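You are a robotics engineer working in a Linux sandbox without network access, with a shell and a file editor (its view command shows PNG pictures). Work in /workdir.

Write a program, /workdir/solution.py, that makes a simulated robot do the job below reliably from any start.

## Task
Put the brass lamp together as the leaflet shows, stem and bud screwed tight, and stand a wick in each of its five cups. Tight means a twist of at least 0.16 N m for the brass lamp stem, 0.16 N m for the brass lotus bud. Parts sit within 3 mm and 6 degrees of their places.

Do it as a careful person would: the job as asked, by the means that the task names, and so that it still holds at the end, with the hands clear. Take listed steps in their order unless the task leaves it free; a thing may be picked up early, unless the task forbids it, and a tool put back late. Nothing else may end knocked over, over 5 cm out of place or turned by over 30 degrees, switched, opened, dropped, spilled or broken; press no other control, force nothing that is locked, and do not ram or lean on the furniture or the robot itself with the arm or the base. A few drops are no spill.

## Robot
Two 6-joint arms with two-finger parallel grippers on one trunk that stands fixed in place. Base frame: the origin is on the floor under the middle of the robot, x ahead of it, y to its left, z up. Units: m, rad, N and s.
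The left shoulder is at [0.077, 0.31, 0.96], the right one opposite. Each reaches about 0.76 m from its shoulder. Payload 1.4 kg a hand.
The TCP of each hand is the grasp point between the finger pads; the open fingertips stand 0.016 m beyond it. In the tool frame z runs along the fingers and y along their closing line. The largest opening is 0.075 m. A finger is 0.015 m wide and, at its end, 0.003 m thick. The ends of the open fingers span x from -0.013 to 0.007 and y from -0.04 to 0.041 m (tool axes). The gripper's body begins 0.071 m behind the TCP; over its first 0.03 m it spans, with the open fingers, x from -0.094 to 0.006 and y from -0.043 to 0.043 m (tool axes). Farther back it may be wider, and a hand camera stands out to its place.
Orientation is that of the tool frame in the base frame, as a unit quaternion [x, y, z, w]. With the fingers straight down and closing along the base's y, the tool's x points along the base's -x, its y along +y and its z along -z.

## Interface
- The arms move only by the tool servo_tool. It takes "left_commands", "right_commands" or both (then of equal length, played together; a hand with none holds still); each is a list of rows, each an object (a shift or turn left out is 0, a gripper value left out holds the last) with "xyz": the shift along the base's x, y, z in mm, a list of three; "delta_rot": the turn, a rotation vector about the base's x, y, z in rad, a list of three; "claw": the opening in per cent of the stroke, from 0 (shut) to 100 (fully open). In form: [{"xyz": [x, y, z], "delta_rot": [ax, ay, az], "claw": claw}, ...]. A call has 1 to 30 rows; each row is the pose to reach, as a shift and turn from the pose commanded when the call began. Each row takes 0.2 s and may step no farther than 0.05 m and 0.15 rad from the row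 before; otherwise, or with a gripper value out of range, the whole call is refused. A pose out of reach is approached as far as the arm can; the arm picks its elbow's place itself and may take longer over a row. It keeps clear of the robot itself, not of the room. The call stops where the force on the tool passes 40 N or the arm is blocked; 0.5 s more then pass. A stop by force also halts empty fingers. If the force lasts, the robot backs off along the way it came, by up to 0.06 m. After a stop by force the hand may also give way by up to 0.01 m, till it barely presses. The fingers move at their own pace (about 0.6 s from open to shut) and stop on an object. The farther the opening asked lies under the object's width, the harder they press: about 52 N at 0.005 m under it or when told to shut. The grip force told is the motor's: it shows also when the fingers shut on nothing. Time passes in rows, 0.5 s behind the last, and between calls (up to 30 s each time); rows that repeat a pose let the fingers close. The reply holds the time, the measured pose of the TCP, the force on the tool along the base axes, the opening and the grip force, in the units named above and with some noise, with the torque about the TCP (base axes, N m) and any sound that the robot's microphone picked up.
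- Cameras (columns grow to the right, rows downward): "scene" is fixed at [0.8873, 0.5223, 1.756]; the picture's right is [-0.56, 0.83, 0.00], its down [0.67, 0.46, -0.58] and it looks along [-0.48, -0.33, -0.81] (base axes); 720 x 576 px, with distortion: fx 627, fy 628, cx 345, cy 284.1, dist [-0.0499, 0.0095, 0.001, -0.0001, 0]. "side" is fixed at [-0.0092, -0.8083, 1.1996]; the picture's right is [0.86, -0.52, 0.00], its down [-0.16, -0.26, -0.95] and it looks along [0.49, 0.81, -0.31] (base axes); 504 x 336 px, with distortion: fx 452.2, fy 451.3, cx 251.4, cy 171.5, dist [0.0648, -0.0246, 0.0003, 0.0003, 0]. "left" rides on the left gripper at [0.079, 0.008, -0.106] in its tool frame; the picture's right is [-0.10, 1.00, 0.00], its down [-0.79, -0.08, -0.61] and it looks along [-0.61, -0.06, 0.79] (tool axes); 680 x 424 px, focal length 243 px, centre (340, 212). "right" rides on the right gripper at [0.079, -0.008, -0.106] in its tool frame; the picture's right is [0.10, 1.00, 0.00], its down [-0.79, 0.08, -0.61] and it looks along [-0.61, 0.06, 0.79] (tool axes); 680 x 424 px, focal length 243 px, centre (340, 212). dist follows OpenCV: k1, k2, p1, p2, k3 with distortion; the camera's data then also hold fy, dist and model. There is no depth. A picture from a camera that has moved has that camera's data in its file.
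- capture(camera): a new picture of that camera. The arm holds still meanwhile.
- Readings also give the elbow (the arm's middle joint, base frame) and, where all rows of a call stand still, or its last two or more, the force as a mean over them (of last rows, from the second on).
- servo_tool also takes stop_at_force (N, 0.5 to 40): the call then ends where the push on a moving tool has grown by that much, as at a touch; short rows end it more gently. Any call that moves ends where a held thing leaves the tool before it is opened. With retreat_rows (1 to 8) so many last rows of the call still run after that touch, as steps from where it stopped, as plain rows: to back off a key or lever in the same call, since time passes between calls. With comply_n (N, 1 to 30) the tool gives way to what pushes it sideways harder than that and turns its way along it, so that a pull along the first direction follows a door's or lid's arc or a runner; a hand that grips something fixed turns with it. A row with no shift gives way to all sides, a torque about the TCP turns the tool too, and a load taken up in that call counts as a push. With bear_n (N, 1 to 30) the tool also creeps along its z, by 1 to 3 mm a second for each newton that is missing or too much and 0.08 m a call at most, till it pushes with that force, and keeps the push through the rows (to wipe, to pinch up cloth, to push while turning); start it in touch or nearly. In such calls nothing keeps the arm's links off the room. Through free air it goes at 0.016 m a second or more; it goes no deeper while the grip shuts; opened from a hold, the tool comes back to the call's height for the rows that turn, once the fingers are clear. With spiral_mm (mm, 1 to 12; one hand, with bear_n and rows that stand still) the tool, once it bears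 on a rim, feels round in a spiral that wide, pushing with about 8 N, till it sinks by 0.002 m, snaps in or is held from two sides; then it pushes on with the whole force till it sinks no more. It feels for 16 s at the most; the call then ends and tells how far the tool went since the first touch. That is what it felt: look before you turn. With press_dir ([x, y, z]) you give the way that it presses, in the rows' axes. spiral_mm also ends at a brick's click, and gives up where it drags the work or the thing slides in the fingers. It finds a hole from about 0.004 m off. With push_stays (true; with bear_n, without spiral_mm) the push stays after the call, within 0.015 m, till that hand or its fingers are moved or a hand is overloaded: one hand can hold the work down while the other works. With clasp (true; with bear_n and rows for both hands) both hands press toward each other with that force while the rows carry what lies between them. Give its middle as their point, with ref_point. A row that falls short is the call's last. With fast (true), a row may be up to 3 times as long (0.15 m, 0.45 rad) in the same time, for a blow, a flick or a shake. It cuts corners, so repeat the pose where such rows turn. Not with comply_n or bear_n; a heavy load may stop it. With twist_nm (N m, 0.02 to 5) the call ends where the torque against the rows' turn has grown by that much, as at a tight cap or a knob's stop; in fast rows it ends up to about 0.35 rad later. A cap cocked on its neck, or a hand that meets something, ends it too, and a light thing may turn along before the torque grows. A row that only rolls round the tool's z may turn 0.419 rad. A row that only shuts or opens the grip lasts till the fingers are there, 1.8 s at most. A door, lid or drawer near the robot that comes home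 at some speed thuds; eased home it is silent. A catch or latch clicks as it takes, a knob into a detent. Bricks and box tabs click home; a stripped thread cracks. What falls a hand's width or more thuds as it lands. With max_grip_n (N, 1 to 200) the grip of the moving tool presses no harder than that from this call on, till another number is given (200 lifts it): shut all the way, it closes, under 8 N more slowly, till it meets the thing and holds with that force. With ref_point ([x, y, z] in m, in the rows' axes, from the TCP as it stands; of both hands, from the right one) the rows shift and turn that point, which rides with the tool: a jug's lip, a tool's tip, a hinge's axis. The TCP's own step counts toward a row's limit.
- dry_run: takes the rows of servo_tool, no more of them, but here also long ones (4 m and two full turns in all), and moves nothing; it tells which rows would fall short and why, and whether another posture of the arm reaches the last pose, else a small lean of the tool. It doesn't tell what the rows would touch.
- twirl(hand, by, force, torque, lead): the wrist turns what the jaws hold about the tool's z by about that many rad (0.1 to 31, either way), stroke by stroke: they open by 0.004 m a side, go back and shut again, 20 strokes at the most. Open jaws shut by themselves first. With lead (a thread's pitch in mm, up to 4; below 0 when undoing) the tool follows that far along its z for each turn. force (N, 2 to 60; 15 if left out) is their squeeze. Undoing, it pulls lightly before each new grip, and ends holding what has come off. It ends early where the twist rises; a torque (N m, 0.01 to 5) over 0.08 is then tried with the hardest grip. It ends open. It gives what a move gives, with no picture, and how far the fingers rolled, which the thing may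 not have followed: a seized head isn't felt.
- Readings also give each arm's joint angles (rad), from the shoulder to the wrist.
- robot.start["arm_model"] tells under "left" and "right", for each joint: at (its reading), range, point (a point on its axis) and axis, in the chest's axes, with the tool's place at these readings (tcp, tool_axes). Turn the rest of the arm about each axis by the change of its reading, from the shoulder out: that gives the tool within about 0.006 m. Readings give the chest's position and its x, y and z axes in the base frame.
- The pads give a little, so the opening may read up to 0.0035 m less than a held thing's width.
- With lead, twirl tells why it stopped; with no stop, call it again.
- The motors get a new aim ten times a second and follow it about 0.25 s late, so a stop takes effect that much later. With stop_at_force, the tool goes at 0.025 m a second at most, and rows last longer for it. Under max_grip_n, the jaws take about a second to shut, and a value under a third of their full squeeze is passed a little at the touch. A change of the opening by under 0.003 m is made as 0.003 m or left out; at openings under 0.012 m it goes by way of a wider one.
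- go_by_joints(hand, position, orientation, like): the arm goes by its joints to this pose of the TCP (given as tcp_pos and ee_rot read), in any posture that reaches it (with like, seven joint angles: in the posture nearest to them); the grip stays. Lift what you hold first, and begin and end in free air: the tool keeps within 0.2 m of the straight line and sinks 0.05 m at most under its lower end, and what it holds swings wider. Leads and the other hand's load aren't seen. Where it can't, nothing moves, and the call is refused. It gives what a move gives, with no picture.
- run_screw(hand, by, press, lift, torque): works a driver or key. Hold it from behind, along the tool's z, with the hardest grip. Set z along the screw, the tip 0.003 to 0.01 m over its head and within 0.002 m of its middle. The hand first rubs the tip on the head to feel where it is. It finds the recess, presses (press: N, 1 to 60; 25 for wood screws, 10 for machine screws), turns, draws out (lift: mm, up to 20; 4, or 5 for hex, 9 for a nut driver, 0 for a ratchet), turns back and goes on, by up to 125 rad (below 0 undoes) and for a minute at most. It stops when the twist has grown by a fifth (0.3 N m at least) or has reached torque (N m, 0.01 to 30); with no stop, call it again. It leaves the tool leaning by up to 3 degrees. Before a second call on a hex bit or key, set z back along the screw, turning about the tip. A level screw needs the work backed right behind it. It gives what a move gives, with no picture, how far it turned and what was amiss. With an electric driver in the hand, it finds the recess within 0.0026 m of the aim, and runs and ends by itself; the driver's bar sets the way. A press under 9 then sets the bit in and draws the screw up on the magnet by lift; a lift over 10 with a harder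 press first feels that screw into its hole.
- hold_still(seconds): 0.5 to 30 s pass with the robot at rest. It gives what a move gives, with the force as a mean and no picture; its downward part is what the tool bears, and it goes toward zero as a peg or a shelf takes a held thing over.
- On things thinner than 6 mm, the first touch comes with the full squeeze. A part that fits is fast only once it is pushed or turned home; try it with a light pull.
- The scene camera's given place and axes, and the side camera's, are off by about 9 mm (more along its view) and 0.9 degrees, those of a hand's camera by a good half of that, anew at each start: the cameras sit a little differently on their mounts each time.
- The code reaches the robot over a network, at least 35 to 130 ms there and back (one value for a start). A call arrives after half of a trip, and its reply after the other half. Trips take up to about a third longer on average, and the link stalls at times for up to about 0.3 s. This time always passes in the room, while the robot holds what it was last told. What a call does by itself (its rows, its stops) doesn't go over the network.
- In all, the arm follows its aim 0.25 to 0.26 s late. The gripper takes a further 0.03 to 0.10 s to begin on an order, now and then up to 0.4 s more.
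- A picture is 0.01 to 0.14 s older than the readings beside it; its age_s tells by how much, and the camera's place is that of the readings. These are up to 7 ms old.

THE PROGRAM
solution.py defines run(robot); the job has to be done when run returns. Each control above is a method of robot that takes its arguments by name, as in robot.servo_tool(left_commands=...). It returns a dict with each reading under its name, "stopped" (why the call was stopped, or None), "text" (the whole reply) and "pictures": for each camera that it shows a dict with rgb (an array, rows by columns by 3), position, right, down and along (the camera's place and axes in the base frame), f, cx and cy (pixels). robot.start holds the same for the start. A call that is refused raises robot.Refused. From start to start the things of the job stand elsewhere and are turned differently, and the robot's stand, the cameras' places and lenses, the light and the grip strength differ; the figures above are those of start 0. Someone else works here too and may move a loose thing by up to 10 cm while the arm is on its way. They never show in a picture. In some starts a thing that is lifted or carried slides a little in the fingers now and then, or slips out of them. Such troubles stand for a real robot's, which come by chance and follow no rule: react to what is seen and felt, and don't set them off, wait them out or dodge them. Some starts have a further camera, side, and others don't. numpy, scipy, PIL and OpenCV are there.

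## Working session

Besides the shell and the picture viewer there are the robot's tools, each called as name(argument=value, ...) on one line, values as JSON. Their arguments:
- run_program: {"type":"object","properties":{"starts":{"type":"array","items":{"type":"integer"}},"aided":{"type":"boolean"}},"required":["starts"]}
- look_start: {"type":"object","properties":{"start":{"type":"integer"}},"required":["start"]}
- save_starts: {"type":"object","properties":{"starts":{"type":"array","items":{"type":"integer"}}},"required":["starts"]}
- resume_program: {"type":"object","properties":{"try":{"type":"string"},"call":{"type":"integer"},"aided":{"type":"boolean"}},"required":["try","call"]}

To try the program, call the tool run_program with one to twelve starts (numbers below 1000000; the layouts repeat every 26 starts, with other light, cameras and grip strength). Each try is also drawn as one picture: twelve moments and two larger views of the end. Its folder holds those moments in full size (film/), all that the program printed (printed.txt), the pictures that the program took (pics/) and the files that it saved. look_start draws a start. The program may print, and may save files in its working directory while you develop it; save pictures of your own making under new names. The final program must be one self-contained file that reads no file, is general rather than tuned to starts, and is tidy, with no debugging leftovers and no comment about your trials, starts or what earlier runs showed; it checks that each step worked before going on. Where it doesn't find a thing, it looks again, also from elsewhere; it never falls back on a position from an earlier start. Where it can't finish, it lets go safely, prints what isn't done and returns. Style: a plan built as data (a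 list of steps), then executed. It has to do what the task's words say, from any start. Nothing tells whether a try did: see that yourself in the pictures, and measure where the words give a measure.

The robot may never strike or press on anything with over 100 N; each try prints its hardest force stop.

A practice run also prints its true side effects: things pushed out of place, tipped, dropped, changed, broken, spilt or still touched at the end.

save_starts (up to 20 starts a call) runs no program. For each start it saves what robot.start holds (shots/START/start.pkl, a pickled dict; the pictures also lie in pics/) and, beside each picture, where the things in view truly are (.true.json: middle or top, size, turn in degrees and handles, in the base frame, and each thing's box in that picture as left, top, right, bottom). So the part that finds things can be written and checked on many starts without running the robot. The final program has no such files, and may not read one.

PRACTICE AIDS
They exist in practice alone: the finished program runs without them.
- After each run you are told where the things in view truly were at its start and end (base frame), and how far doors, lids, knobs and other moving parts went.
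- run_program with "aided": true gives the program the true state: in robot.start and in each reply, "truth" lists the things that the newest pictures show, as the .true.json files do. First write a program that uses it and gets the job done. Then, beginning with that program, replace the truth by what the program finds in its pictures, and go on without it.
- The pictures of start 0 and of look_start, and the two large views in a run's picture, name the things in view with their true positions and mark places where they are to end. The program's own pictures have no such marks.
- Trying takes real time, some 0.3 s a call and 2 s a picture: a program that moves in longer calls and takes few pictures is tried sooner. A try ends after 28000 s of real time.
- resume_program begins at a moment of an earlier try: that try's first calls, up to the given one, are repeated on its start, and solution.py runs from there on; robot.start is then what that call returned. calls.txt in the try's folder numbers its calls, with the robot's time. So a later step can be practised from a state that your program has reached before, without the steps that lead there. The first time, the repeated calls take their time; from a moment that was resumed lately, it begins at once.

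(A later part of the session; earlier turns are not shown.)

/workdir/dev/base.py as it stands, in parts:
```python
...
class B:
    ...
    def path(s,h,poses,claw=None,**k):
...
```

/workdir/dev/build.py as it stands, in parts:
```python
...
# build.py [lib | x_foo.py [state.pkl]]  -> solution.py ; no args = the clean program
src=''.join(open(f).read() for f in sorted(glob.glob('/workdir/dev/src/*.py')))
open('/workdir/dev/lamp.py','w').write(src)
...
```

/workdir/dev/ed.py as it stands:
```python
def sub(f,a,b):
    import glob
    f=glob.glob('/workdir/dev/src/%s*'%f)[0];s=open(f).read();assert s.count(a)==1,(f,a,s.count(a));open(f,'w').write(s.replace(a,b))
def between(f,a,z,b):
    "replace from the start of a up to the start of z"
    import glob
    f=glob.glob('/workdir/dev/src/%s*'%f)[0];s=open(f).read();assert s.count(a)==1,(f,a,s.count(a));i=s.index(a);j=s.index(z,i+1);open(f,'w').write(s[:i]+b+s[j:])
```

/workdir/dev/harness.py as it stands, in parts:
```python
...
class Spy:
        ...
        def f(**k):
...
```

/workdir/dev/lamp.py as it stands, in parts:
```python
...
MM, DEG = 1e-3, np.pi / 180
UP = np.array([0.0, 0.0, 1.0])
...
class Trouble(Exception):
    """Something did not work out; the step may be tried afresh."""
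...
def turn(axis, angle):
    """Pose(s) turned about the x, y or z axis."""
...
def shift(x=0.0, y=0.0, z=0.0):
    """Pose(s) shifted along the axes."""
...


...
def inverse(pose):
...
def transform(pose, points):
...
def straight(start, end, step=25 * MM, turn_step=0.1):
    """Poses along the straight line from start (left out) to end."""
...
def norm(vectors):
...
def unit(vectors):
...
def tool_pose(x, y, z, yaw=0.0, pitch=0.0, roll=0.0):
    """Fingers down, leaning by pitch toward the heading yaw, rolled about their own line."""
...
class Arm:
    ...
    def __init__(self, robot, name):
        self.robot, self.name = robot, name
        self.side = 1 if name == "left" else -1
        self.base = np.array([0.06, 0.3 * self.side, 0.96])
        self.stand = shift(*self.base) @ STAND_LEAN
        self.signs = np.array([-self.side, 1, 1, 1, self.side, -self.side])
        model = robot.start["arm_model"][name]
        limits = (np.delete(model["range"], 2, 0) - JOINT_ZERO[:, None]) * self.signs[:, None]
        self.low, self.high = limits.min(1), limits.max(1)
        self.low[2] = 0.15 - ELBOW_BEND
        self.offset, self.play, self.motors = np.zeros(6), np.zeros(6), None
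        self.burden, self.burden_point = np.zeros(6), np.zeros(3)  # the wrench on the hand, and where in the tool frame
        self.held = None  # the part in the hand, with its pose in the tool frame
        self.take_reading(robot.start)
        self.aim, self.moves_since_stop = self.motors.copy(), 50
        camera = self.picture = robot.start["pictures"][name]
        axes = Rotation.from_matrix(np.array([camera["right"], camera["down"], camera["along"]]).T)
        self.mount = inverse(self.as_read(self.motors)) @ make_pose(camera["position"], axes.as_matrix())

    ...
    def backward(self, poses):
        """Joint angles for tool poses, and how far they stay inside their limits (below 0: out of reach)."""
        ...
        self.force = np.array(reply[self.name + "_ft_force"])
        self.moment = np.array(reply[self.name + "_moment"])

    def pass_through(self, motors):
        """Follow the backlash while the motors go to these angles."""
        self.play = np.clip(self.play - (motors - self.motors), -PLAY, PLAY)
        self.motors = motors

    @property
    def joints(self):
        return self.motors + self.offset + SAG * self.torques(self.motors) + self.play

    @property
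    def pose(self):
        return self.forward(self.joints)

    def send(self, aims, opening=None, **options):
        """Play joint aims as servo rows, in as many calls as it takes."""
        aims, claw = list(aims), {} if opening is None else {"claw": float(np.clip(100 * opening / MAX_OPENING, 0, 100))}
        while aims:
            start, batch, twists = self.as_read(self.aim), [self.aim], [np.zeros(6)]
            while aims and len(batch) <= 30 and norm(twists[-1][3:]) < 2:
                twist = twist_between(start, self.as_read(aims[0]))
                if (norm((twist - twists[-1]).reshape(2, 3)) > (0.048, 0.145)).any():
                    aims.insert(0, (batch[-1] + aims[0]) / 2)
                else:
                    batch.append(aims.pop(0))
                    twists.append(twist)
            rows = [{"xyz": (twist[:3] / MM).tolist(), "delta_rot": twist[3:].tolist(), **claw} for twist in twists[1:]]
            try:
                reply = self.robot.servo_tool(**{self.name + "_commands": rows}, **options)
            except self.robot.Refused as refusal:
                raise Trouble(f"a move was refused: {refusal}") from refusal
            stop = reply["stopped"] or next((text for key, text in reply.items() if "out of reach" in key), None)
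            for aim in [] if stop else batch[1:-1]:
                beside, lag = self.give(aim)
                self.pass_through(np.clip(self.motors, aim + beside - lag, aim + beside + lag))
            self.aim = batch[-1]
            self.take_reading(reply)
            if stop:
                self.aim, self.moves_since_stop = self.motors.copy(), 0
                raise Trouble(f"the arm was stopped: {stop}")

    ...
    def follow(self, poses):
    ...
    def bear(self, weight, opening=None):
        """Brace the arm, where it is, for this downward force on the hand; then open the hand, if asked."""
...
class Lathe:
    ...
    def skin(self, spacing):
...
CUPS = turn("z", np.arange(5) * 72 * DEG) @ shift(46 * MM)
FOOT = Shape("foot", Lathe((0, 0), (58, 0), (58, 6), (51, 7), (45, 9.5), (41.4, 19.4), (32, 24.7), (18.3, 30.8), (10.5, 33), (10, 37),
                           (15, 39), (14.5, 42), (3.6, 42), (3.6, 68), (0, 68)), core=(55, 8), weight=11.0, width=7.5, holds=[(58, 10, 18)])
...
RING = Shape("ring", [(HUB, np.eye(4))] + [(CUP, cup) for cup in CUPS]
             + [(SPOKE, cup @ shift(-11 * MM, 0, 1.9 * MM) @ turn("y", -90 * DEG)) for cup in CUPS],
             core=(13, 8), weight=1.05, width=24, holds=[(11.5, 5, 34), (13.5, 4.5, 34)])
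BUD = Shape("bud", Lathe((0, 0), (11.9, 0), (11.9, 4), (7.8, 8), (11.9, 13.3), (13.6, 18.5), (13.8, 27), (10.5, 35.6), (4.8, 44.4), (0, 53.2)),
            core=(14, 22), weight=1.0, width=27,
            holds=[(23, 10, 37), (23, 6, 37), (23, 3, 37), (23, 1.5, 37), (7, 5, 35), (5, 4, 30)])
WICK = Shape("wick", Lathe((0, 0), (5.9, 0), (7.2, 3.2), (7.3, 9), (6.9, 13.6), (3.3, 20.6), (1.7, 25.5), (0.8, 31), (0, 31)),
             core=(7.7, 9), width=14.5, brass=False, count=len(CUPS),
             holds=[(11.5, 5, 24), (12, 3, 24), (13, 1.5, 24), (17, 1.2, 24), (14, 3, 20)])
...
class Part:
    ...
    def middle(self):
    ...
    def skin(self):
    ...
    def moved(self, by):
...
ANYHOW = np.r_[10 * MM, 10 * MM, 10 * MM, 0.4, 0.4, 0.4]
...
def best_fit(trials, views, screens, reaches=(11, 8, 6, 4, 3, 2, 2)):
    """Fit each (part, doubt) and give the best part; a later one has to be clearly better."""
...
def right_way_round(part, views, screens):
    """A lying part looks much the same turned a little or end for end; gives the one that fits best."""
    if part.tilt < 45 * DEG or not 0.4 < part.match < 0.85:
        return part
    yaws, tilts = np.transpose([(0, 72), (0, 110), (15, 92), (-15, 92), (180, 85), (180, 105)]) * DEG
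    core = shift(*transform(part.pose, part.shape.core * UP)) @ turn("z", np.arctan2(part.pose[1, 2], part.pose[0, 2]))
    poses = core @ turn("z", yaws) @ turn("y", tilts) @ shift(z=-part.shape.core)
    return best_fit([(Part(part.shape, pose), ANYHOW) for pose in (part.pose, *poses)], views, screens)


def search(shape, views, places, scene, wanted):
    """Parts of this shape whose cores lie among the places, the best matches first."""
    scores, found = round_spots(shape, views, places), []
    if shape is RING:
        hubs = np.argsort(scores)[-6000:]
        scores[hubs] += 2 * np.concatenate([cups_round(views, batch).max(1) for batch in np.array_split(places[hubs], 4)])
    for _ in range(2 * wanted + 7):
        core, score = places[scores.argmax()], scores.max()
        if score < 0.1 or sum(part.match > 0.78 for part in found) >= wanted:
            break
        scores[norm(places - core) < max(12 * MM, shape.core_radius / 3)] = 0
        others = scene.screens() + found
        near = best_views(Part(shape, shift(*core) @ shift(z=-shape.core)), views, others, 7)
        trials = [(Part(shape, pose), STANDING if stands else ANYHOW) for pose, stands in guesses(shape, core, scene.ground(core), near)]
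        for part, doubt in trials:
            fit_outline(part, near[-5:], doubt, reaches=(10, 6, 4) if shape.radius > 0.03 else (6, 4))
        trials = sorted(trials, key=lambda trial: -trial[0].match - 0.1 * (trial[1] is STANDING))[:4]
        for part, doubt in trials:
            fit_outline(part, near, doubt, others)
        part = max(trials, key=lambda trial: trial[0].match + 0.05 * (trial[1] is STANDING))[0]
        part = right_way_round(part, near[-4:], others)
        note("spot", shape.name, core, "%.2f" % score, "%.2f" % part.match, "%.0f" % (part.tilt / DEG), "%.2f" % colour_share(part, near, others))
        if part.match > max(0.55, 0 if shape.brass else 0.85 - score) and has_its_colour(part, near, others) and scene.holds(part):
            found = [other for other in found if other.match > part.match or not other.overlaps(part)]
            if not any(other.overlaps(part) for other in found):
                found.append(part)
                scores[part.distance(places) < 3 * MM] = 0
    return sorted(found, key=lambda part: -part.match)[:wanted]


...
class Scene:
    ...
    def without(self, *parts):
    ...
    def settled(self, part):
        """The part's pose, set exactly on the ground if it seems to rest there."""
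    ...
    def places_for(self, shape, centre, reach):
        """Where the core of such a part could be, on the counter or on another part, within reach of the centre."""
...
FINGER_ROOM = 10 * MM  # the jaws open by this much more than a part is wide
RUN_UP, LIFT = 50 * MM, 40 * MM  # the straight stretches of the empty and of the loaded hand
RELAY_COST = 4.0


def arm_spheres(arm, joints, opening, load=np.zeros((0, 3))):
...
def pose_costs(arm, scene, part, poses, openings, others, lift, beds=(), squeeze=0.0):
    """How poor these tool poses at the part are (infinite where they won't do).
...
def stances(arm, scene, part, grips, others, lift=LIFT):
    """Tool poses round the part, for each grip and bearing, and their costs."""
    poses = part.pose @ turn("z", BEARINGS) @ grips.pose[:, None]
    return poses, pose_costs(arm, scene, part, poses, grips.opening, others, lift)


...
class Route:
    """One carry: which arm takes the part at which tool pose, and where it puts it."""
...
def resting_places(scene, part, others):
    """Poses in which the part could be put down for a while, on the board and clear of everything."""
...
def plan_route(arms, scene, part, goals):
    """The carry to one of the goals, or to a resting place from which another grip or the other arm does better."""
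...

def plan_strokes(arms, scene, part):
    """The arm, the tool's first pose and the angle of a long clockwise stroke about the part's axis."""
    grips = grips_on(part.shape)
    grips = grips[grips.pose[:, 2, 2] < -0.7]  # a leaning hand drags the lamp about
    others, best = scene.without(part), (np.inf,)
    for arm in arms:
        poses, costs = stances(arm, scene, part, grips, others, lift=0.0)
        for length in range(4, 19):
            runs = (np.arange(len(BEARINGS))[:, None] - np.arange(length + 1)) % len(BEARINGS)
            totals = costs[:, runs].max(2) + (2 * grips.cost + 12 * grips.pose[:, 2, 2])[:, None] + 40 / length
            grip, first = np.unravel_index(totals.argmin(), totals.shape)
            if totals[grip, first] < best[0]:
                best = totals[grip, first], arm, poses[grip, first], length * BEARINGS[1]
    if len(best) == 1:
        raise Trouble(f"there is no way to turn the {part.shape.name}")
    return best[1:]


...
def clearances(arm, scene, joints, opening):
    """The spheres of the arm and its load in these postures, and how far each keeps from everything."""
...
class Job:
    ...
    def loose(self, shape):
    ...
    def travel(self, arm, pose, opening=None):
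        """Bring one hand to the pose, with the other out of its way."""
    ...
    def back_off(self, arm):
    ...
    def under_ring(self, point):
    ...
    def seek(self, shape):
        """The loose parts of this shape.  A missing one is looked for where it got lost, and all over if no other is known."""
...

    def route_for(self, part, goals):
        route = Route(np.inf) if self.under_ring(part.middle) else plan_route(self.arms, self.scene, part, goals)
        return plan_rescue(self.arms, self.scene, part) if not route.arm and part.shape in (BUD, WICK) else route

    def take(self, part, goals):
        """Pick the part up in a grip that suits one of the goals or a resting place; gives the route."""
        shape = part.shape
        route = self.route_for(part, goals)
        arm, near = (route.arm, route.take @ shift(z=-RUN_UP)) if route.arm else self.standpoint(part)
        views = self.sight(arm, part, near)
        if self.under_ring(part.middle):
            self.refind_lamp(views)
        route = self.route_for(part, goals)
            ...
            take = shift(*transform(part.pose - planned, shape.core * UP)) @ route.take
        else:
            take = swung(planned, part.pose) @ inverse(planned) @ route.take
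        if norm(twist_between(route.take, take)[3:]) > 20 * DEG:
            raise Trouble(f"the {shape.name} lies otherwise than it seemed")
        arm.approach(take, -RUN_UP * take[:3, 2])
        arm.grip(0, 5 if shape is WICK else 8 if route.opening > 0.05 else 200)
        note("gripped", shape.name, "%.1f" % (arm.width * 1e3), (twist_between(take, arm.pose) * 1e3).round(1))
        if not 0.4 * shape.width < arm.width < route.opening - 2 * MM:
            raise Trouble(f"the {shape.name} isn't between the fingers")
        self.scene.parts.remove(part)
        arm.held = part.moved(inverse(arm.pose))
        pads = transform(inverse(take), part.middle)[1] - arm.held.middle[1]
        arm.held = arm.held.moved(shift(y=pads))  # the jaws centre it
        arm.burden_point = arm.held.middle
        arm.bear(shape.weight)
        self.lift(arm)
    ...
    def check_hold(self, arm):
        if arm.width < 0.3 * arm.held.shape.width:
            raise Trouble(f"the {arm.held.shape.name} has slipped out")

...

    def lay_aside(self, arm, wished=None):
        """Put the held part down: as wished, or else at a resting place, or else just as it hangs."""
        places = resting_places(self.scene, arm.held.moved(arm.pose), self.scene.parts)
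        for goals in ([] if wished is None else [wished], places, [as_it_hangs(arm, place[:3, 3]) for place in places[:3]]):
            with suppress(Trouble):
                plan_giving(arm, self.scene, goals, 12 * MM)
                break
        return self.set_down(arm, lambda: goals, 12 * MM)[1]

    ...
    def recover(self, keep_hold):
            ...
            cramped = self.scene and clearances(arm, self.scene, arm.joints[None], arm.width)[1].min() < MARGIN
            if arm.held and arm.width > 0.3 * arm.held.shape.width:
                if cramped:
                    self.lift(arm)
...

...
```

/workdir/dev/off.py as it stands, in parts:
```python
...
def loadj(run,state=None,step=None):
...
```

View /workdir/v/s1.png

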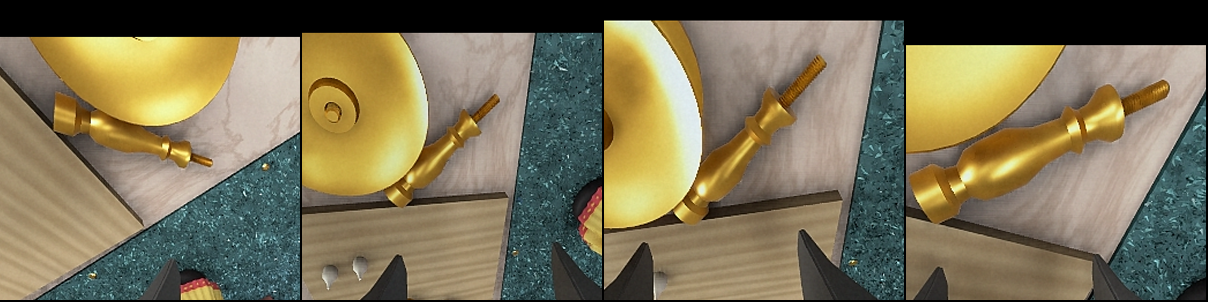

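```bash
cd /workdir/dev; export OMP_NUM_THREADS=1 OPENBLAS_NUM_THREADS=1; cat > /tmp/e6.py <<'EOF'
import sys; sys.path.insert(0,'/workdir/dev')
from ed import *
# detection
between('50','''    """A lying part looks much the same''','''def search(''','''    """A lying part looks much the same turned a little or end for end, and the ring upside down; gives what fits best."""
    if not 0.4 < part.match < 0.85:
        return part
    if part.shape is RING:
        poses = part.pose @ shift(z=np.array([10, 16]) * MM) @ turn("x", np.pi)
    elif part.tilt > 45 * DEG:
        yaws, tilts = np.transpose([(0, 72), (0, 110), (15, 92), (-15, 92), (180, 85), (180, 105)]) * DEG
        core = shift(*transform(part.pose, part.shape.core * UP)) @ turn("z", np.arctan2(part.pose[1, 2], part.pose[0, 2]))
        poses = core @ turn("z", yaws) @ turn("y", tilts) @ shift(z=-part.shape.core)
    else:
        return part
    return best_fit([(Part(part.shape, pose), ANYHOW) for pose in (part.pose, *poses)], views, screens)


''')
# squeeze with tries
sub('60','''    return poses, pose_costs(arm, scene, part, poses, grips.opening, others, lift)
''','''    return poses, pose_costs(arm, scene, part, poses, grips.opening, others, lift, squeeze=2 * MM * max(part.tries - 2, 0))
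''')
sub('60','''def plan_strokes(''','''def plan_spoke_pinch(arms, scene, ring):
    """A pinch on a spoke of the ring, as flat as can be if it lies upside down; the route has no goal."""
    cups, radii, leans, flips, depths = (values.ravel() for values in np.meshgrid(
        range(len(CUPS)), np.arange(17, 27, 3) * MM, np.arange(0, 181, 5) * DEG, (0, np.pi), np.array([1, 3]) * MM))
    poses = ring.pose @ CUPS[cups] @ shift(radii - 46 * MM, 0, 1.9 * MM) @ turn("y", -leans) @ turn("z", flips) @ shift(z=depths - 16 * MM)
    openings, best = np.full(len(poses), SPOKE_WIDTH + FINGER_ROOM), Route(np.inf)
    own = 60 * np.maximum(np.cos(leans) - 0.45, 0) ** 2 + 3 * MM / depths
    for arm in arms:
        costs = own + pose_costs(arm, scene, ring, poses, openings, scene.without(ring), LIFT)
        best = min(best, Route(costs.min(), arm, openings[0], poses[costs.argmin()]), key=lambda route: route.cost)
    return best


def plan_tipping(arm, scene, places):
    """A tool pose that stands the ring on its edge at one of the places, leaning so that it tips the right way up."""
    yaws, pitches, rolls = np.meshgrid(np.arange(-180, 180, 15), np.arange(20, 85, 4), (0, 180))
    tools = tool_pose(0, 0, 0, yaws * DEG, pitches * DEG, rolls * DEG).reshape(-1, 4, 4)
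    tools = tools[np.argsort(-(tools @ arm.held.pose)[:, 2, 2])]
    tools = tools[(tools @ arm.held.pose)[:, 2, 2] > np.cos(76 * DEG)]
    skins, axes = transform(tools, arm.held.skin), (tools @ arm.held.pose)[:, :3, 2]
    edges = skins[np.arange(len(tools)), skins[..., 2].argmin(1)]
    landings = edges - 0.05 * unit(axes * (1, 1, 0))
    landings[:, :2] = (transform(tools, arm.held.middle[None])[:, 0] - 0.03 * unit(axes * (1, 1, 0)))[:, :2]
    for place in places:
        poses = shift(*(place[:3, 3] - landings).T) @ tools
        joints, slack = arm.backward(np.array([shift(z=10 * MM) @ poses, shift(z=LIFT) @ poses, poses @ shift(z=-RUN_UP)]))
        for k in np.flatnonzero(slack.min(0) > 0.08):
            if clearances(arm, scene, joints[:2, k], TIPPING_ROOM)[1].min() > 8 * MM:
                return poses[k]
    raise Trouble("there is no way to tip the ring over")


def plan_strokes(''')
sub('60','''RELAY_COST = 4.0
''','''RELAY_COST = 4.0
SPOKE_WIDTH, TIPPING_ROOM = 6.6 * MM, 38 * MM  # opened this far, the jaws let a cup fall through between them
''')
sub('10','''        self.held = None  # the part in the hand, with its pose in the tool frame
''','''        self.held, self.grasp = None, 0.0  # the part in the hand, with its pose in the tool frame, and its width between the pads
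''')
sub('10','''    def send(self, aims''','''    @property
    def keeps_hold(self):
        return self.held is not None and self.width > 0.3 * self.grasp

    def send(self, aims''')
between('70','''    def route_for(''','''    def take(''','''    def route_for(self, part, goals):
        awkward = self.under_ring(part.middle) or part.shape is RING and part.tilt > 90 * DEG
        route = Route(np.inf) if awkward else plan_route(self.arms, self.scene, part, goals)
        last_resort = {BUD: plan_rescue, WICK: plan_rescue, RING: plan_spoke_pinch}.get(part.shape)
        return last_resort(self.arms, self.scene, part) if last_resort and not route.arm else route

''')
sub('70','''        if not 0.4 * shape.width < arm.width < route.opening - 2 * MM:
''','''        arm.grasp = min(shape.width, route.opening - FINGER_ROOM)
        if not 0.4 * arm.grasp < arm.width < route.opening - 2 * MM:
''')
sub('70','''        if arm.width < 0.3 * arm.held.shape.width:
''','''        if not arm.keeps_hold:
''')
sub('70','''            if arm.held and arm.width > 0.3 * arm.held.shape.width:
''','''            if arm.keeps_hold:
''')
sub('70','''        places = resting_places(self.scene, arm.held.moved(arm.pose), self.scene.parts)
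''','''        places = resting_places(self.scene, arm.held.moved(arm.pose), self.scene.parts)
        if arm.held.shape is RING and arm.held.pose[2, 2] > 0:
            with suppress(Trouble):
                return self.tip_over(arm, plan_tipping(arm, self.scene, places))
''')
sub('70','''    def lay_aside(self''','''    def tip_over(self, arm, pose):
        """Stand the ring, which is held from its underside, on its edge and let it tip over; gives it as it then lies."""
        self.travel(arm, shift(z=LIFT) @ pose)
        arm.follow(straight(arm.pose, pose, 4 * MM))
        self.lost.append(arm.held.moved(arm.pose))
        arm.held = None
        arm.bear(0, TIPPING_ROOM)
        self.back_off(arm)
        return self.seek(RING)[0]

    def lay_aside(self''')
EOF
python /tmp/e6.py; python build.py lib; cat > /tmp/flip.py <<'EOF'
import sys; sys.path.insert(0,'/workdir/dev')
from off import *
import lamp,re
for run in sys.argv[1:]:
    L,job,V=loadj(run,step=5);sc=job.scene
    n=next(int(m[1]) for l in open(f'/workdir/runs/{run}/out.txt') if (m:=re.match(r'\[(\d+)\] INJECT ring',l)))
    V=[v for v in V if v.call>n];t=next(t for v in V for t in v.truth or [] if 'ring' in t['name']);c=np.array(t['centre'])
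    for p in job.loose(RING): sc.parts.remove(p)
    for k in (2,4,6,8):
        t0=time.time();f=search(RING,V[:k],sc.places_for(RING,c+(.02,-.03,0),.1),sc,1)
        print(run,k,t['tilt'],[('%.0fmm t%.0f m%.2f'%(norm(p.middle-c)*1e3,p.tilt/DEG,p.match)) for p in f],'%.0fs'%(time.time()-t0))
        if f and k>2: break
    if not f: continue
    r=f[0];sc.parts.append(r);r.pose=sc.settled(r);t0=time.time();R=job.route_for(r,[job.lamp[FOOT].pose@shift(z=.155)])
    print('  route',R.cost,R.arm and R.arm.name,R.arm and (inverse(r.pose)@R.take)[:3].T[[0,2,3]].ravel(),'%.0fs'%(time.time()-t0))
    if not R.arm: continue
    a=R.arm;sc.parts.remove(r);a.held=r.moved(inverse(R.take));a.width=.005;pl=resting_places(sc,r,sc.parts);print('  places',[p[:2,3] for p in pl])
    try:
        t0=time.time();P=plan_tipping(a,sc,pl);h=a.held.moved(P);print('  tip tilt %.0f'%(h.tilt/DEG),P[:3].T[[0,2,3]].ravel(),h.skin[:,2].min(),a.backward(R.take)[0],a.backward(P)[0],'%.0fs'%(time.time()-t0))
    except Trouble as e: print(e)
EOF
python /tmp/flip.py 030_start148 030_start51 & python /tmp/flip.py 030_start133 > /tmp/f2.txt; wait; cat /tmp/f2.txt
```

```text
030_start148 2 180 ['4mm t180 m0.91'] 4s
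030_start148 4 180 ['4mm t180 m0.93'] 8s
  route 5.019163738335517 right [-0.572 -0.416  0.707  0.572  0.416  0.707 -0.026 -0.019 -0.007] 1s
  places [array([ 0.328, -0.058]), array([ 0.398, -0.039]), array([ 0.377, -0.109])]
  tip tilt 67 [-0.097  0.362  0.927 -0.24   0.896 -0.375  0.327 -0.055  0.834] 0.764 [ 0.723  0.635  0.45  -1.827 -0.247  0.274] [ 0.246  0.818  0.47  -1.234  1.193  1.527] 0s
030_start51 2 180 ['14mm t180 m0.93'] 3s
030_start51 4 180 ['14mm t180 m0.93'] 6s
  route 3.502689861503363 left [-0.52  -0.378  0.766  0.62   0.45   0.643 -0.027 -0.019 -0.006] 0s
  places [array([ 0.34 , -0.017]), array([0.396, 0.028]), array([ 0.385, -0.073])]
  tip tilt 74 [-0.145 -0.54   0.829 -0.215 -0.801 -0.559  0.338 -0.024  0.84 ] 0.764 [-0.374  0.75   0.313 -1.801  0.5   -0.478] [-0.485  0.674  0.505 -1.486 -0.946 -1.958] 0s
030_start133 2 180 ['8mm t180 m0.97'] 3s
030_start133 4 180 ['8mm t180 m0.92'] 7s
  route 2.4917629791771247 right [-0.464 -0.337  0.819  0.663  0.481  0.574 -0.025 -0.018 -0.006] 0s
  places [array([ 0.479, -0.081]), array([ 0.467, -0.171]), array([ 0.528, -0.132])]
  tip tilt 61 [-0.     0.438  0.899  0.     0.899 -0.438  0.479 -0.078  0.829] 0.764 [ 0.785  0.841  0.057 -1.183 -0.921  1.21 ] [ 0.119  0.983  0.045 -1.256  1.101  1.836] 0s
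```

```bash
cd /workdir/dev; ls; ls src; wc -l src/*; cat x_drop.py; cat build.py
```

```text
a_tmp.py
ap.py
axial.py
ba.py
ba0.py
ba1.py
ba2.py
ba3.py
ba_004_start15.pkl
ba_004_start4.pkl
base.py
basin.py
basin2.py
blk.py
build.py
cal0.py
cal1.py
cal2.py
cal3.py
cal3_007_start14.pkl
cal3_007_start17.pkl
cal3_007_start25.pkl
cal3_007_start5.pkl
cal3_007_start8.pkl
cal3_019_start0.pkl
cal3_019_start1.pkl
cal3_019_start12.pkl
cal3_019_start2.pkl
cal3_019_start20.pkl
cal3_019_start3.pkl
cal3_019_start4.pkl
cal3_019_start6.pkl
cal3_019_start7.pkl
cal3_019_start9.pkl
cal_006_start12.pkl
cal_006_start4.pkl
cal_006_start6.pkl
cal_007_start0.pkl
cal_007_start1.pkl
cal_007_start12.pkl
cal_007_start14.pkl
cal_007_start17.pkl
cal_007_start2.pkl
cal_007_start25.pkl
cal_007_start3.pkl
cal_007_start5.pkl
cal_007_start7.pkl
cal_007_start8.pkl
cal_007_start9.pkl
cases.py
cview.py
det.py
det14.pkl
det3_007_start14.pkl
det3_007_start17.pkl
det3_007_start25.pkl
det3_007_start5.pkl
det3_007_start8.pkl
det3_019_start0.pkl
det3_019_start1.pkl
det3_019_start12.pkl
det3_019_start2.pkl
det3_019_start20.pkl
det3_019_start3.pkl
det3_019_start4.pkl
det3_019_start6.pkl
det3_019_start7.pkl
det3_019_start9.pkl
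det_006_start4.pkl
det_006_start6.pkl
det_007_start0.pkl
det_007_start1.pkl
det_007_start12.pkl
det_007_start14.pkl
det_007_start17.pkl
det_007_start2.pkl
det_007_start25.pkl
det_007_start3.pkl
det_007_start5.pkl
det_007_start7.pkl
det_007_start8.pkl
det_007_start9.pkl
drops.py
dry.py
ed.py
ev.py
fake.py
fing.py
fing2.py
fing_data.pkl
fing_fit.pkl
fit.py
fit2.py
fric.py
fric2.pkl
fric2.py
fric3.pkl
fric3.py
fric4.py
fric5.py
fric6.py
fric7.py
glob2.py
glob3.py
glob4.py
glob5.py
glob_fit.py
harness.py
held.py
inj.py
kfit.py
kin.py
lamp.py
lamp_old.py
mem.py
miss.py
mk8.py
mont.py
obs_004_start15.pkl
obs_004_start4.pkl
off.py
pba_004_start15.pkl
pba_004_start4.pkl
pl.py
prof.py
prof_bud.pkl
prof_dish.pkl
prof_foot.pkl
prof_ring.pkl
prof_stem.pkl
prof_wick.pkl
s8.pkl
scoop0.py
scoop1.py
scoop2.py
sheet.py
slips.py
solution_028.py
sp.py
src
src_bak1
src_bak10
src_bak11
src_bak2
src_bak3
src_bak4
src_bak5
src_bak6
src_bak7
src_bak8
src_bak9
surv.py
t1.py
t10.py
t11.py
t12.py
t2.py
t3.py
t4.py
t5.py
t6.py
t7.py
t8.py
t9.py
thr.py
thr2.py
thr3.py
tq.py
vs_truth.py
wk.py
x_c2.py
x_close.py
x_dish.py
x_drop.py
x_f1.py
x_f2.py
x_job.py
x_m1.py
x_m2.py
x_m3.py
x_m4.py
x_peck.py
x_peck2.py
x_peck3.py
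x_probe.py
x_survey.py
xlib.py
00_head.py
10_arm.py
20_view.py
30_calibration.py
40_shapes.py
50_scene.py
60_planning.py
65_paths.py
70_job.py
   112 src/00_head.py
   225 src/10_arm.py
   149 src/20_view.py
   164 src/30_calibration.py
   212 src/40_shapes.py
   267 src/50_scene.py
   266 src/60_planning.py
    81 src/65_paths.py
   583 src/70_job.py
  2059 total
_send=Arm.send; _take=Job.take
_D=dict(count=None,seen=set(),rng=None)
CHANCE={'dish':.3,'stem':.2,'ring':.5,'bud':.6,'wick':.25}
def _take2(self,part,goals):
    _D['count']=None
    r=_take(self,part,goals);name=part.shape.name
    if _D['rng'] is None: _D['rng']=np.random.default_rng(int(abs(self.arms[0].offset).sum()*1e7))
    if (name=='wick' or name not in _D['seen']) and _D['rng'].random()<CHANCE[name]: _D['count']=int(_D['rng'].choice([0,1,1,2,2]))
    _D['seen'].add(name)
    return r
def _send2(arm,aims,opening=None,**o):
    if arm.held and opening is None and len(aims)>3 and _D['count'] is not None:
        _D['count']-=1
        if _D['count']<0:
            _D['count']=None;k=int(_D['rng'].integers(2,len(aims)+1));n=arm.held.shape.name
            aims=list(aims[:k]);_send(arm,aims[:-2] or aims[:1]);_send(arm,aims[-2:]+aims[-1:]*2,arm.width+.012)
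            note('INJECT',n,(arm.pose@arm.held.pose)[:3,3],'tilt %.0f'%(arm.held.moved(arm.pose).tilt/DEG))
            _send(arm,aims[-1:]*3);_send(arm,aims[-1:],0)
            raise Trouble('test drop of the '+n)
    _send(arm,aims,opening,**o)
Arm.send=_send2;Job.take=_take2
def main(robot):
    first=0
    if 'STATE' in globals():
        first,job=restore(robot)
        if 'PATCH' in globals(): first=PATCH(job,first)
    else: job=Job(robot)
    for number in range(first,min(len(PLAN),LAST)):
        note('STEP',PLAN[number][0],'t=%s'%(_CALLS[-1][2].get('time') if _CALLS else 0))
        if not carry_out(job,*PLAN[number]):
            print('FAILED',PLAN[number][0]);note('FAILED');return
        checkpoint('s%d'%(number+1),(number+1,job))
    note('DONE t=%s'%_CALLS[-1][2].get('time'))
LAST=99;ATTEMPTS=10
run=guarded(main)
import sys,glob,base64,pickle,zlib,re
# build.py [lib | x_foo.py [state.pkl]]  -> solution.py ; no args = the clean program
src=''.join(open(f).read() for f in sorted(glob.glob('/workdir/dev/src/*.py')))
open('/workdir/dev/lamp.py','w').write(src)
if len(sys.argv)==1:
    src=src.replace('def note(*words):\n    """Hook for tracing."""\n\n\n','')
    src=re.sub(r'(?m)^ +note\(.*\n','',src)
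    assert 'note' not in src and '.id' not in src
    compile(src,'solution.py','exec')
elif sys.argv[1]!='lib':
    src+='\n'+open('/workdir/dev/harness.py').read()
    if len(sys.argv)>2: src+='\nSTATE=%r\n'%base64.b85encode(zlib.compress(open(sys.argv[2],'rb').read())).decode()
    src+='\n'+open(sys.argv[1]).read()
if len(sys.argv)<2 or sys.argv[1]!='lib': open('/workdir/solution.py','w').write(src)
```

```bash
cd /workdir/dev; cat src/00_head.py src/10_arm.py
```

```text
"""Assemble the five-wick brass lamp: foot, dish, stem, ring, bud and five wicks.

The arms' readings are some millimetres and degrees off, so each hand first calibrates
itself against the counter with its own camera.  Parts are then found by fitting their
outlines in pictures, looked at again before each grip and in the hand before each
placing, and every step is checked.  Poses are 4x4 matrices in the base frame; units are
m, rad and N.
"""
from contextlib import suppress
from copy import copy
from dataclasses import dataclass
from functools import cache, cached_property
from itertools import combinations

import cv2
import numpy as np
from scipy import linalg, ndimage
from scipy.sparse.csgraph import shortest_path
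from scipy.spatial.transform import Rotation

MM, DEG = 1e-3, np.pi / 180
UP = np.array([0.0, 0.0, 1.0])
TABLE, MAT, BOARD = 0.750, 0.756, 0.764  # heights of the counter, the mat and the parts board


class Trouble(Exception):
    """Something did not work out; the step may be tried afresh."""
    effort = 1  # how many of a step's attempts it uses up


class Missing(Trouble):
    """A part was looked for all over the counter in vain."""
    effort = 5


def note(*words):
    """Hook for tracing."""


# ---------------------------------------------------------------- geometry

def turn(axis, angle):
    """Pose(s) turned about the x, y or z axis."""
    angle = np.asarray(angle, float)
    i, j = {"x": (1, 2), "y": (2, 0), "z": (0, 1)}[axis]
    pose = np.broadcast_to(np.eye(4), angle.shape + (4, 4)).copy()
    pose[..., i, i] = pose[..., j, j] = np.cos(angle)
    pose[..., j, i], pose[..., i, j] = np.sin(angle), -np.sin(angle)
    return pose


def shift(x=0.0, y=0.0, z=0.0):
    """Pose(s) shifted along the axes."""
    offset = np.stack(np.broadcast_arrays(x, y, z), -1)
    pose = np.broadcast_to(np.eye(4), offset.shape[:-1] + (4, 4)).copy()
    pose[..., :3, 3] = offset
    return pose


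def make_pose(position, rotation):
    pose = shift(*np.transpose(position))
    pose[..., :3, :3] = rotation
    return pose


def inverse(pose):
    return np.linalg.inv(pose)


def transform(pose, points):
    return points @ np.swapaxes(pose[..., :3, :3], -1, -2) + (pose[..., None, :3, 3] if pose.ndim > 2 else pose[:3, 3])


def nudged(pose, twist):
    """The pose shifted by twist[:3] and turned about its own origin by twist[3:]; several twists give several poses."""
    return make_pose(pose[:3, 3] + twist[..., :3], Rotation.from_rotvec(twist[..., 3:]).as_matrix() @ pose[:3, :3])


def twist_between(start, end):
    return np.r_[end[:3, 3] - start[:3, 3], Rotation.from_matrix(end[:3, :3] @ start[:3, :3].T).as_rotvec()]


def swung(pose, goal):
    """The pose brought onto the goal's origin and z axis with the least turn."""
    return make_pose(goal[:3, 3], Rotation.align_vectors(goal[:3, 2], pose[:3, 2])[0].as_matrix() @ pose[:3, :3])


def straight(start, end, step=25 * MM, turn_step=0.1):
    """Poses along the straight line from start (left out) to end."""
    twist = twist_between(start, end)
    count = int(max(norm(twist[:3]) / step, norm(twist[3:]) / turn_step)) + 1
    return nudged(start, np.linspace(0, twist, count + 1)[1:])


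def norm(vectors):
    return np.linalg.norm(vectors, axis=-1)


def unit(vectors):
    return vectors / np.maximum(norm(vectors), 1e-12)[..., None]


def grid(low, high, step):
    return np.stack(np.meshgrid(*(np.arange(a, b + 1e-6, step) for a, b in zip(low, high)), indexing="ij"), -1)


FINGERS_DOWN = turn("y", np.pi)


def tool_pose(x, y, z, yaw=0.0, pitch=0.0, roll=0.0):
    """Fingers down, leaning by pitch toward the heading yaw, rolled about their own line."""
    return shift(x, y, z) @ turn("z", yaw) @ turn("y", -np.asarray(pitch)) @ FINGERS_DOWN @ turn("z", roll)


# ---------------------------------------------------------------- arms

SHOULDER, UPPER_ARM, FOREARM, WRIST = 0.02, 0.264, (0.245, 0.06), 0.074
TCP_OFFSET = np.array([0.044, 0.0, 0.1663])
ELBOW_BEND = np.arctan2(*FOREARM)
JOINT_ZERO = np.array([0, 0, 1, 1, 1, 0]) * np.pi / 2
JOINT_AXES = [2, 1, 1, 1, 0, 2]
LINK_MASSES = np.array([0.0, 1.2, 1.0, 0.45, 0.4, 0.7])
SAG = np.array([0.0, 0.04, 0.04, 0.33, 0.5, 0.0]) * DEG  # give of each joint per N m
PLAY = np.array([0.15, 0.02, 0.03, 0.03, 0.04, 0.03]) * DEG  # half the backlash
FRICTION = np.array([(4.9, 3.3, 3.5, 4.8, 5.8, 6.5), (0, 1.05, 1.0, 4.0, 9.0, 0)]) * 1e-3  # lag behind the aim, and more per N m
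DROOP = np.array([0.0, 1.8, 2.7, -0.9, 0.0, 0.0]) * 1e-3  # where a joint would rest beside its aim without friction
STIFFNESS = np.array([80.0, 80.0, 80.0, 10.0, 10.0, 10.0])  # N m / rad
STAND_LEAN = turn("y", -0.65 * DEG)  # the readings leave it out
MAX_OPENING = 0.075


class Arm:
    """One arm: its kinematics, its calibration, and moves given in true poses."""

    def __init__(self, robot, name):
        self.robot, self.name = robot, name
        self.side = 1 if name == "left" else -1
        self.base = np.array([0.06, 0.3 * self.side, 0.96])
        self.stand = shift(*self.base) @ STAND_LEAN
        self.signs = np.array([-self.side, 1, 1, 1, self.side, -self.side])
        model = robot.start["arm_model"][name]
        limits = (np.delete(model["range"], 2, 0) - JOINT_ZERO[:, None]) * self.signs[:, None]
        self.low, self.high = limits.min(1), limits.max(1)
        self.low[2] = 0.15 - ELBOW_BEND
        self.offset, self.play, self.motors = np.zeros(6), np.zeros(6), None
        self.burden, self.burden_point = np.zeros(6), np.zeros(3)  # the wrench on the hand, and where in the tool frame
        self.held, self.grasp = None, 0.0  # the part in the hand, with its pose in the tool frame, and its width between the pads
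        self.take_reading(robot.start)
        self.aim, self.moves_since_stop = self.motors.copy(), 50
        camera = self.picture = robot.start["pictures"][name]
        axes = Rotation.from_matrix(np.array([camera["right"], camera["down"], camera["along"]]).T)
        self.mount = inverse(self.as_read(self.motors)) @ make_pose(camera["position"], axes.as_matrix())

    def frames(self, joints):
        """The frames of the six links and of the tool."""
        a = np.moveaxis(joints, -1, 0)
        links = [self.stand @ turn("z", a[0]), shift(SHOULDER) @ turn("y", a[1]),
                 shift(z=UPPER_ARM) @ turn("y", a[2]), shift(FOREARM[0], 0, FOREARM[1]) @ turn("y", a[3]),
                 shift(z=-WRIST) @ turn("x", a[4]), FINGERS_DOWN @ turn("z", a[5]), shift(*TCP_OFFSET)]
        for i in range(1, 7):
            links[i] = links[i - 1] @ links[i]
        return links

    def forward(self, joints):
        return self.frames(joints)[-1]

    def as_read(self, motors):
        return shift(*self.base) @ inverse(self.stand) @ self.forward(motors)

    def backward(self, poses):
        """Joint angles for tool poses, and how far they stay inside their limits (below 0: out of reach)."""
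        poses = inverse(self.stand) @ poses
        wrist = poses[..., :3, 3] - poses[..., :3, :3] @ TCP_OFFSET
        heading = np.arctan2(wrist[..., 1], wrist[..., 0])
        rest = turn("z", -heading) @ poses
        pitch = np.arctan2(-rest[..., 0, 2], -rest[..., 2, 2])
        out = norm(wrist[..., :2]) - SHOULDER + WRIST * np.sin(pitch)
        rise = wrist[..., 2] + WRIST * np.cos(pitch)
        forearm = np.hypot(*FOREARM)
        cosine = (out ** 2 + rise ** 2 - UPPER_ARM ** 2 - forearm ** 2) / (2 * UPPER_ARM * forearm)
        bend = np.arccos(np.clip(cosine, -1, 1))
        shoulder = np.arctan2(out, rise) - np.arctan2(forearm * np.sin(bend), UPPER_ARM + forearm * np.cos(bend))
        elbow = bend - ELBOW_BEND
        joints = np.stack([heading, shoulder, elbow, pitch - shoulder - elbow,
                           np.arcsin(np.clip(rest[..., 1, 2], -1, 1)),
                           np.arctan2(rest[..., 1, 0], rest[..., 1, 1])], -1)
        slack = np.minimum(joints - self.offset - self.low, self.high - joints + self.offset).min(-1)
        return joints, slack

    def jacobian(self, joints, point=None):
        """Shift of a point on the hand (the TCP if none is given) and turn of the hand, per joint."""
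        frames = self.frames(joints)
        point = frames[-1][:3, 3] if point is None else point
        axes = np.array([frame[:3, k] for frame, k in zip(frames, JOINT_AXES)])
        pivots = np.array([frame[:3, 3] for frame in frames[:6]])
        return np.vstack([np.cross(axes, point - pivots).T, axes.T])

    def torques(self, joints):
        """What each joint bears of the links' weight and of the burden."""
        frames = self.frames(joints)
        pivots = np.array([frame[:3, 3] for frame in frames[:6]])
        centres = [pivots[0], pivots[1:3].mean(0), pivots[2:4].mean(0), pivots[4], pivots[4] + 0.035 * frames[5][:3, 2],
                   transform(frames[6], np.array([-0.04, 0, -0.09]))]
        weights = -9.8 * LINK_MASSES[:, None] * UP
        return self.strain(joints) + [np.cross(centres[j:] - pivots[j], weights[j:]).sum(0) @ frames[j][:3, JOINT_AXES[j]] for j in range(6)]

    def give(self, joints):
        """How far beside its aim each motor would come to rest, and by how much friction makes it stop short of that."""
        return self.strain(joints) / STIFFNESS + DROOP, FRICTION[0] + FRICTION[1] * abs(self.torques(joints))

    def strain(self, joints):
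        """The torques that the burden puts on the joints."""
        return self.burden @ self.jacobian(joints, transform(self.forward(joints), self.burden_point))

    def take_reading(self, reply):
        motors = (np.delete(reply[self.name + "_joint angles"], 2) - JOINT_ZERO) * self.signs
        slope = self.jacobian(motors)[:3]
        miss = reply[self.name + "_tcp_pos"] - self.as_read(motors)[:3, 3]
        motors += slope.T @ np.linalg.solve(slope @ slope.T + 0.01 * np.eye(3), miss)
        if self.motors is not None:
            self.pass_through(motors)
        self.motors = motors
        self.width = reply[self.name + "_grip_width"]
        self.force = np.array(reply[self.name + "_ft_force"])
        self.moment = np.array(reply[self.name + "_moment"])

    def pass_through(self, motors):
        """Follow the backlash while the motors go to these angles."""
        self.play = np.clip(self.play - (motors - self.motors), -PLAY, PLAY)
        self.motors = motors

    @property
    def joints(self):
        return self.motors + self.offset + SAG * self.torques(self.motors) + self.play

    @property
    def pose(self):
        return self.forward(self.joints)

    @property
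    def keeps_hold(self):
        return self.held is not None and self.width > 0.3 * self.grasp

    def send(self, aims, opening=None, **options):
        """Play joint aims as servo rows, in as many calls as it takes."""
        aims, claw = list(aims), {} if opening is None else {"claw": float(np.clip(100 * opening / MAX_OPENING, 0, 100))}
        while aims:
            start, batch, twists = self.as_read(self.aim), [self.aim], [np.zeros(6)]
            while aims and len(batch) <= 30 and norm(twists[-1][3:]) < 2:
                twist = twist_between(start, self.as_read(aims[0]))
                if (norm((twist - twists[-1]).reshape(2, 3)) > (0.048, 0.145)).any():
                    aims.insert(0, (batch[-1] + aims[0]) / 2)
                else:
                    batch.append(aims.pop(0))
                    twists.append(twist)
            rows = [{"xyz": (twist[:3] / MM).tolist(), "delta_rot": twist[3:].tolist(), **claw} for twist in twists[1:]]
            try:
                reply = self.robot.servo_tool(**{self.name + "_commands": rows}, **options)
            except self.robot.Refused as refusal:
                raise Trouble(f"a move was refused: {refusal}") from refusal
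            stop = reply["stopped"] or next((text for key, text in reply.items() if "out of reach" in key), None)
            for aim in [] if stop else batch[1:-1]:
                beside, lag = self.give(aim)
                self.pass_through(np.clip(self.motors, aim + beside - lag, aim + beside + lag))
            self.aim = batch[-1]
            self.take_reading(reply)
            if stop:
                self.aim, self.moves_since_stop = self.motors.copy(), 0
                raise Trouble(f"the arm was stopped: {stop}")

    def trim(self, way):
        """A stop leaves the commanded pose a little unsure; learn it from where a free move has ended."""
        self.moves_since_stop += 1
        beside, lag = self.give(self.motors)
        surplus = self.motors - self.aim - beside + np.sign(way) * lag
        self.aim = self.aim + (abs(way) > 0.05) * np.clip(surplus, -0.02, 0.02) / self.moves_since_stop

    def aims_for(self, path):
        """Motor aims that take the links through these true joint angles in spite of friction and play."""
        aims, before = [], self.joints
        for joints in path:
            way, motors = np.clip((joints - before) / 0.7e-3, -1, 1), joints - self.offset
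            beside, lag = self.give(motors)
            aims.append(motors - SAG * self.torques(motors) - beside + way * (lag + PLAY) - (1 - abs(way)) * self.play)
            before = joints
        return aims

    def run(self, path, opening=None):
        """Move through these true joint angles."""
        aims = self.aims_for(path)
        self.send(aims + aims[-1:], opening)

    def follow(self, poses):
        path, slack = self.backward(np.asarray(poses))
        if slack.min() < -0.02:
            raise Trouble("a pose is out of reach")
        self.run(path)

    def withdraw(self, goal):
        """Go straight toward the goal, as far as the joints allow."""
        path, slack = self.backward(straight(self.pose, goal, 7 * MM))
        within = np.minimum.accumulate(slack) > min(slack[0], 0.02) - 0.01
        self.run(path[within])

    def approach(self, goal, back):
        """Come straight onto the goal from this far back, again if need be; gives the pose that had to be asked for."""
        asked, way = goal, unit(back)
        for _ in range(3):
            start = shift(*back) @ asked
            self.follow([*straight(self.pose, start, 10 * MM), *straight(start, asked, 4 * MM)])
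            miss = twist_between(self.pose, goal)
            note("approach", (miss * 1e3).round(1))
            if norm(miss[:3]) > 9 * MM:
                raise Trouble("the hand is blocked")
            miss[:3] -= way * (way @ miss[:3]) / 2  # along the way, friction makes the stop partly a matter of chance
            asked, back = nudged(asked, miss), way * 24 * MM
            if norm(miss[:3]) < 0.9 * MM:
                break
        return asked

    def placing(self, goal):
        """The tool pose that brings the held part's axis onto the goal's with the least turn."""
        return swung(self.pose @ self.held.pose, goal) @ inverse(self.held.pose)

    def grip(self, opening, force=200):
        self.send([self.aim], opening, max_grip_n=force)

    def bear(self, weight, opening=None):
        """Brace the arm, where it is, for this downward force on the hand; then open the hand, if asked."""
        self.burden = np.r_[-weight * UP, 0, 0, 0]
        self.send([self.motors - self.give(self.motors)[0]])
        if opening:
            self.grip(opening)

    def look(self):
        self.picture = self.robot.capture(camera=self.name)["pictures"][self.name]
        return View(self, self.picture)
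```

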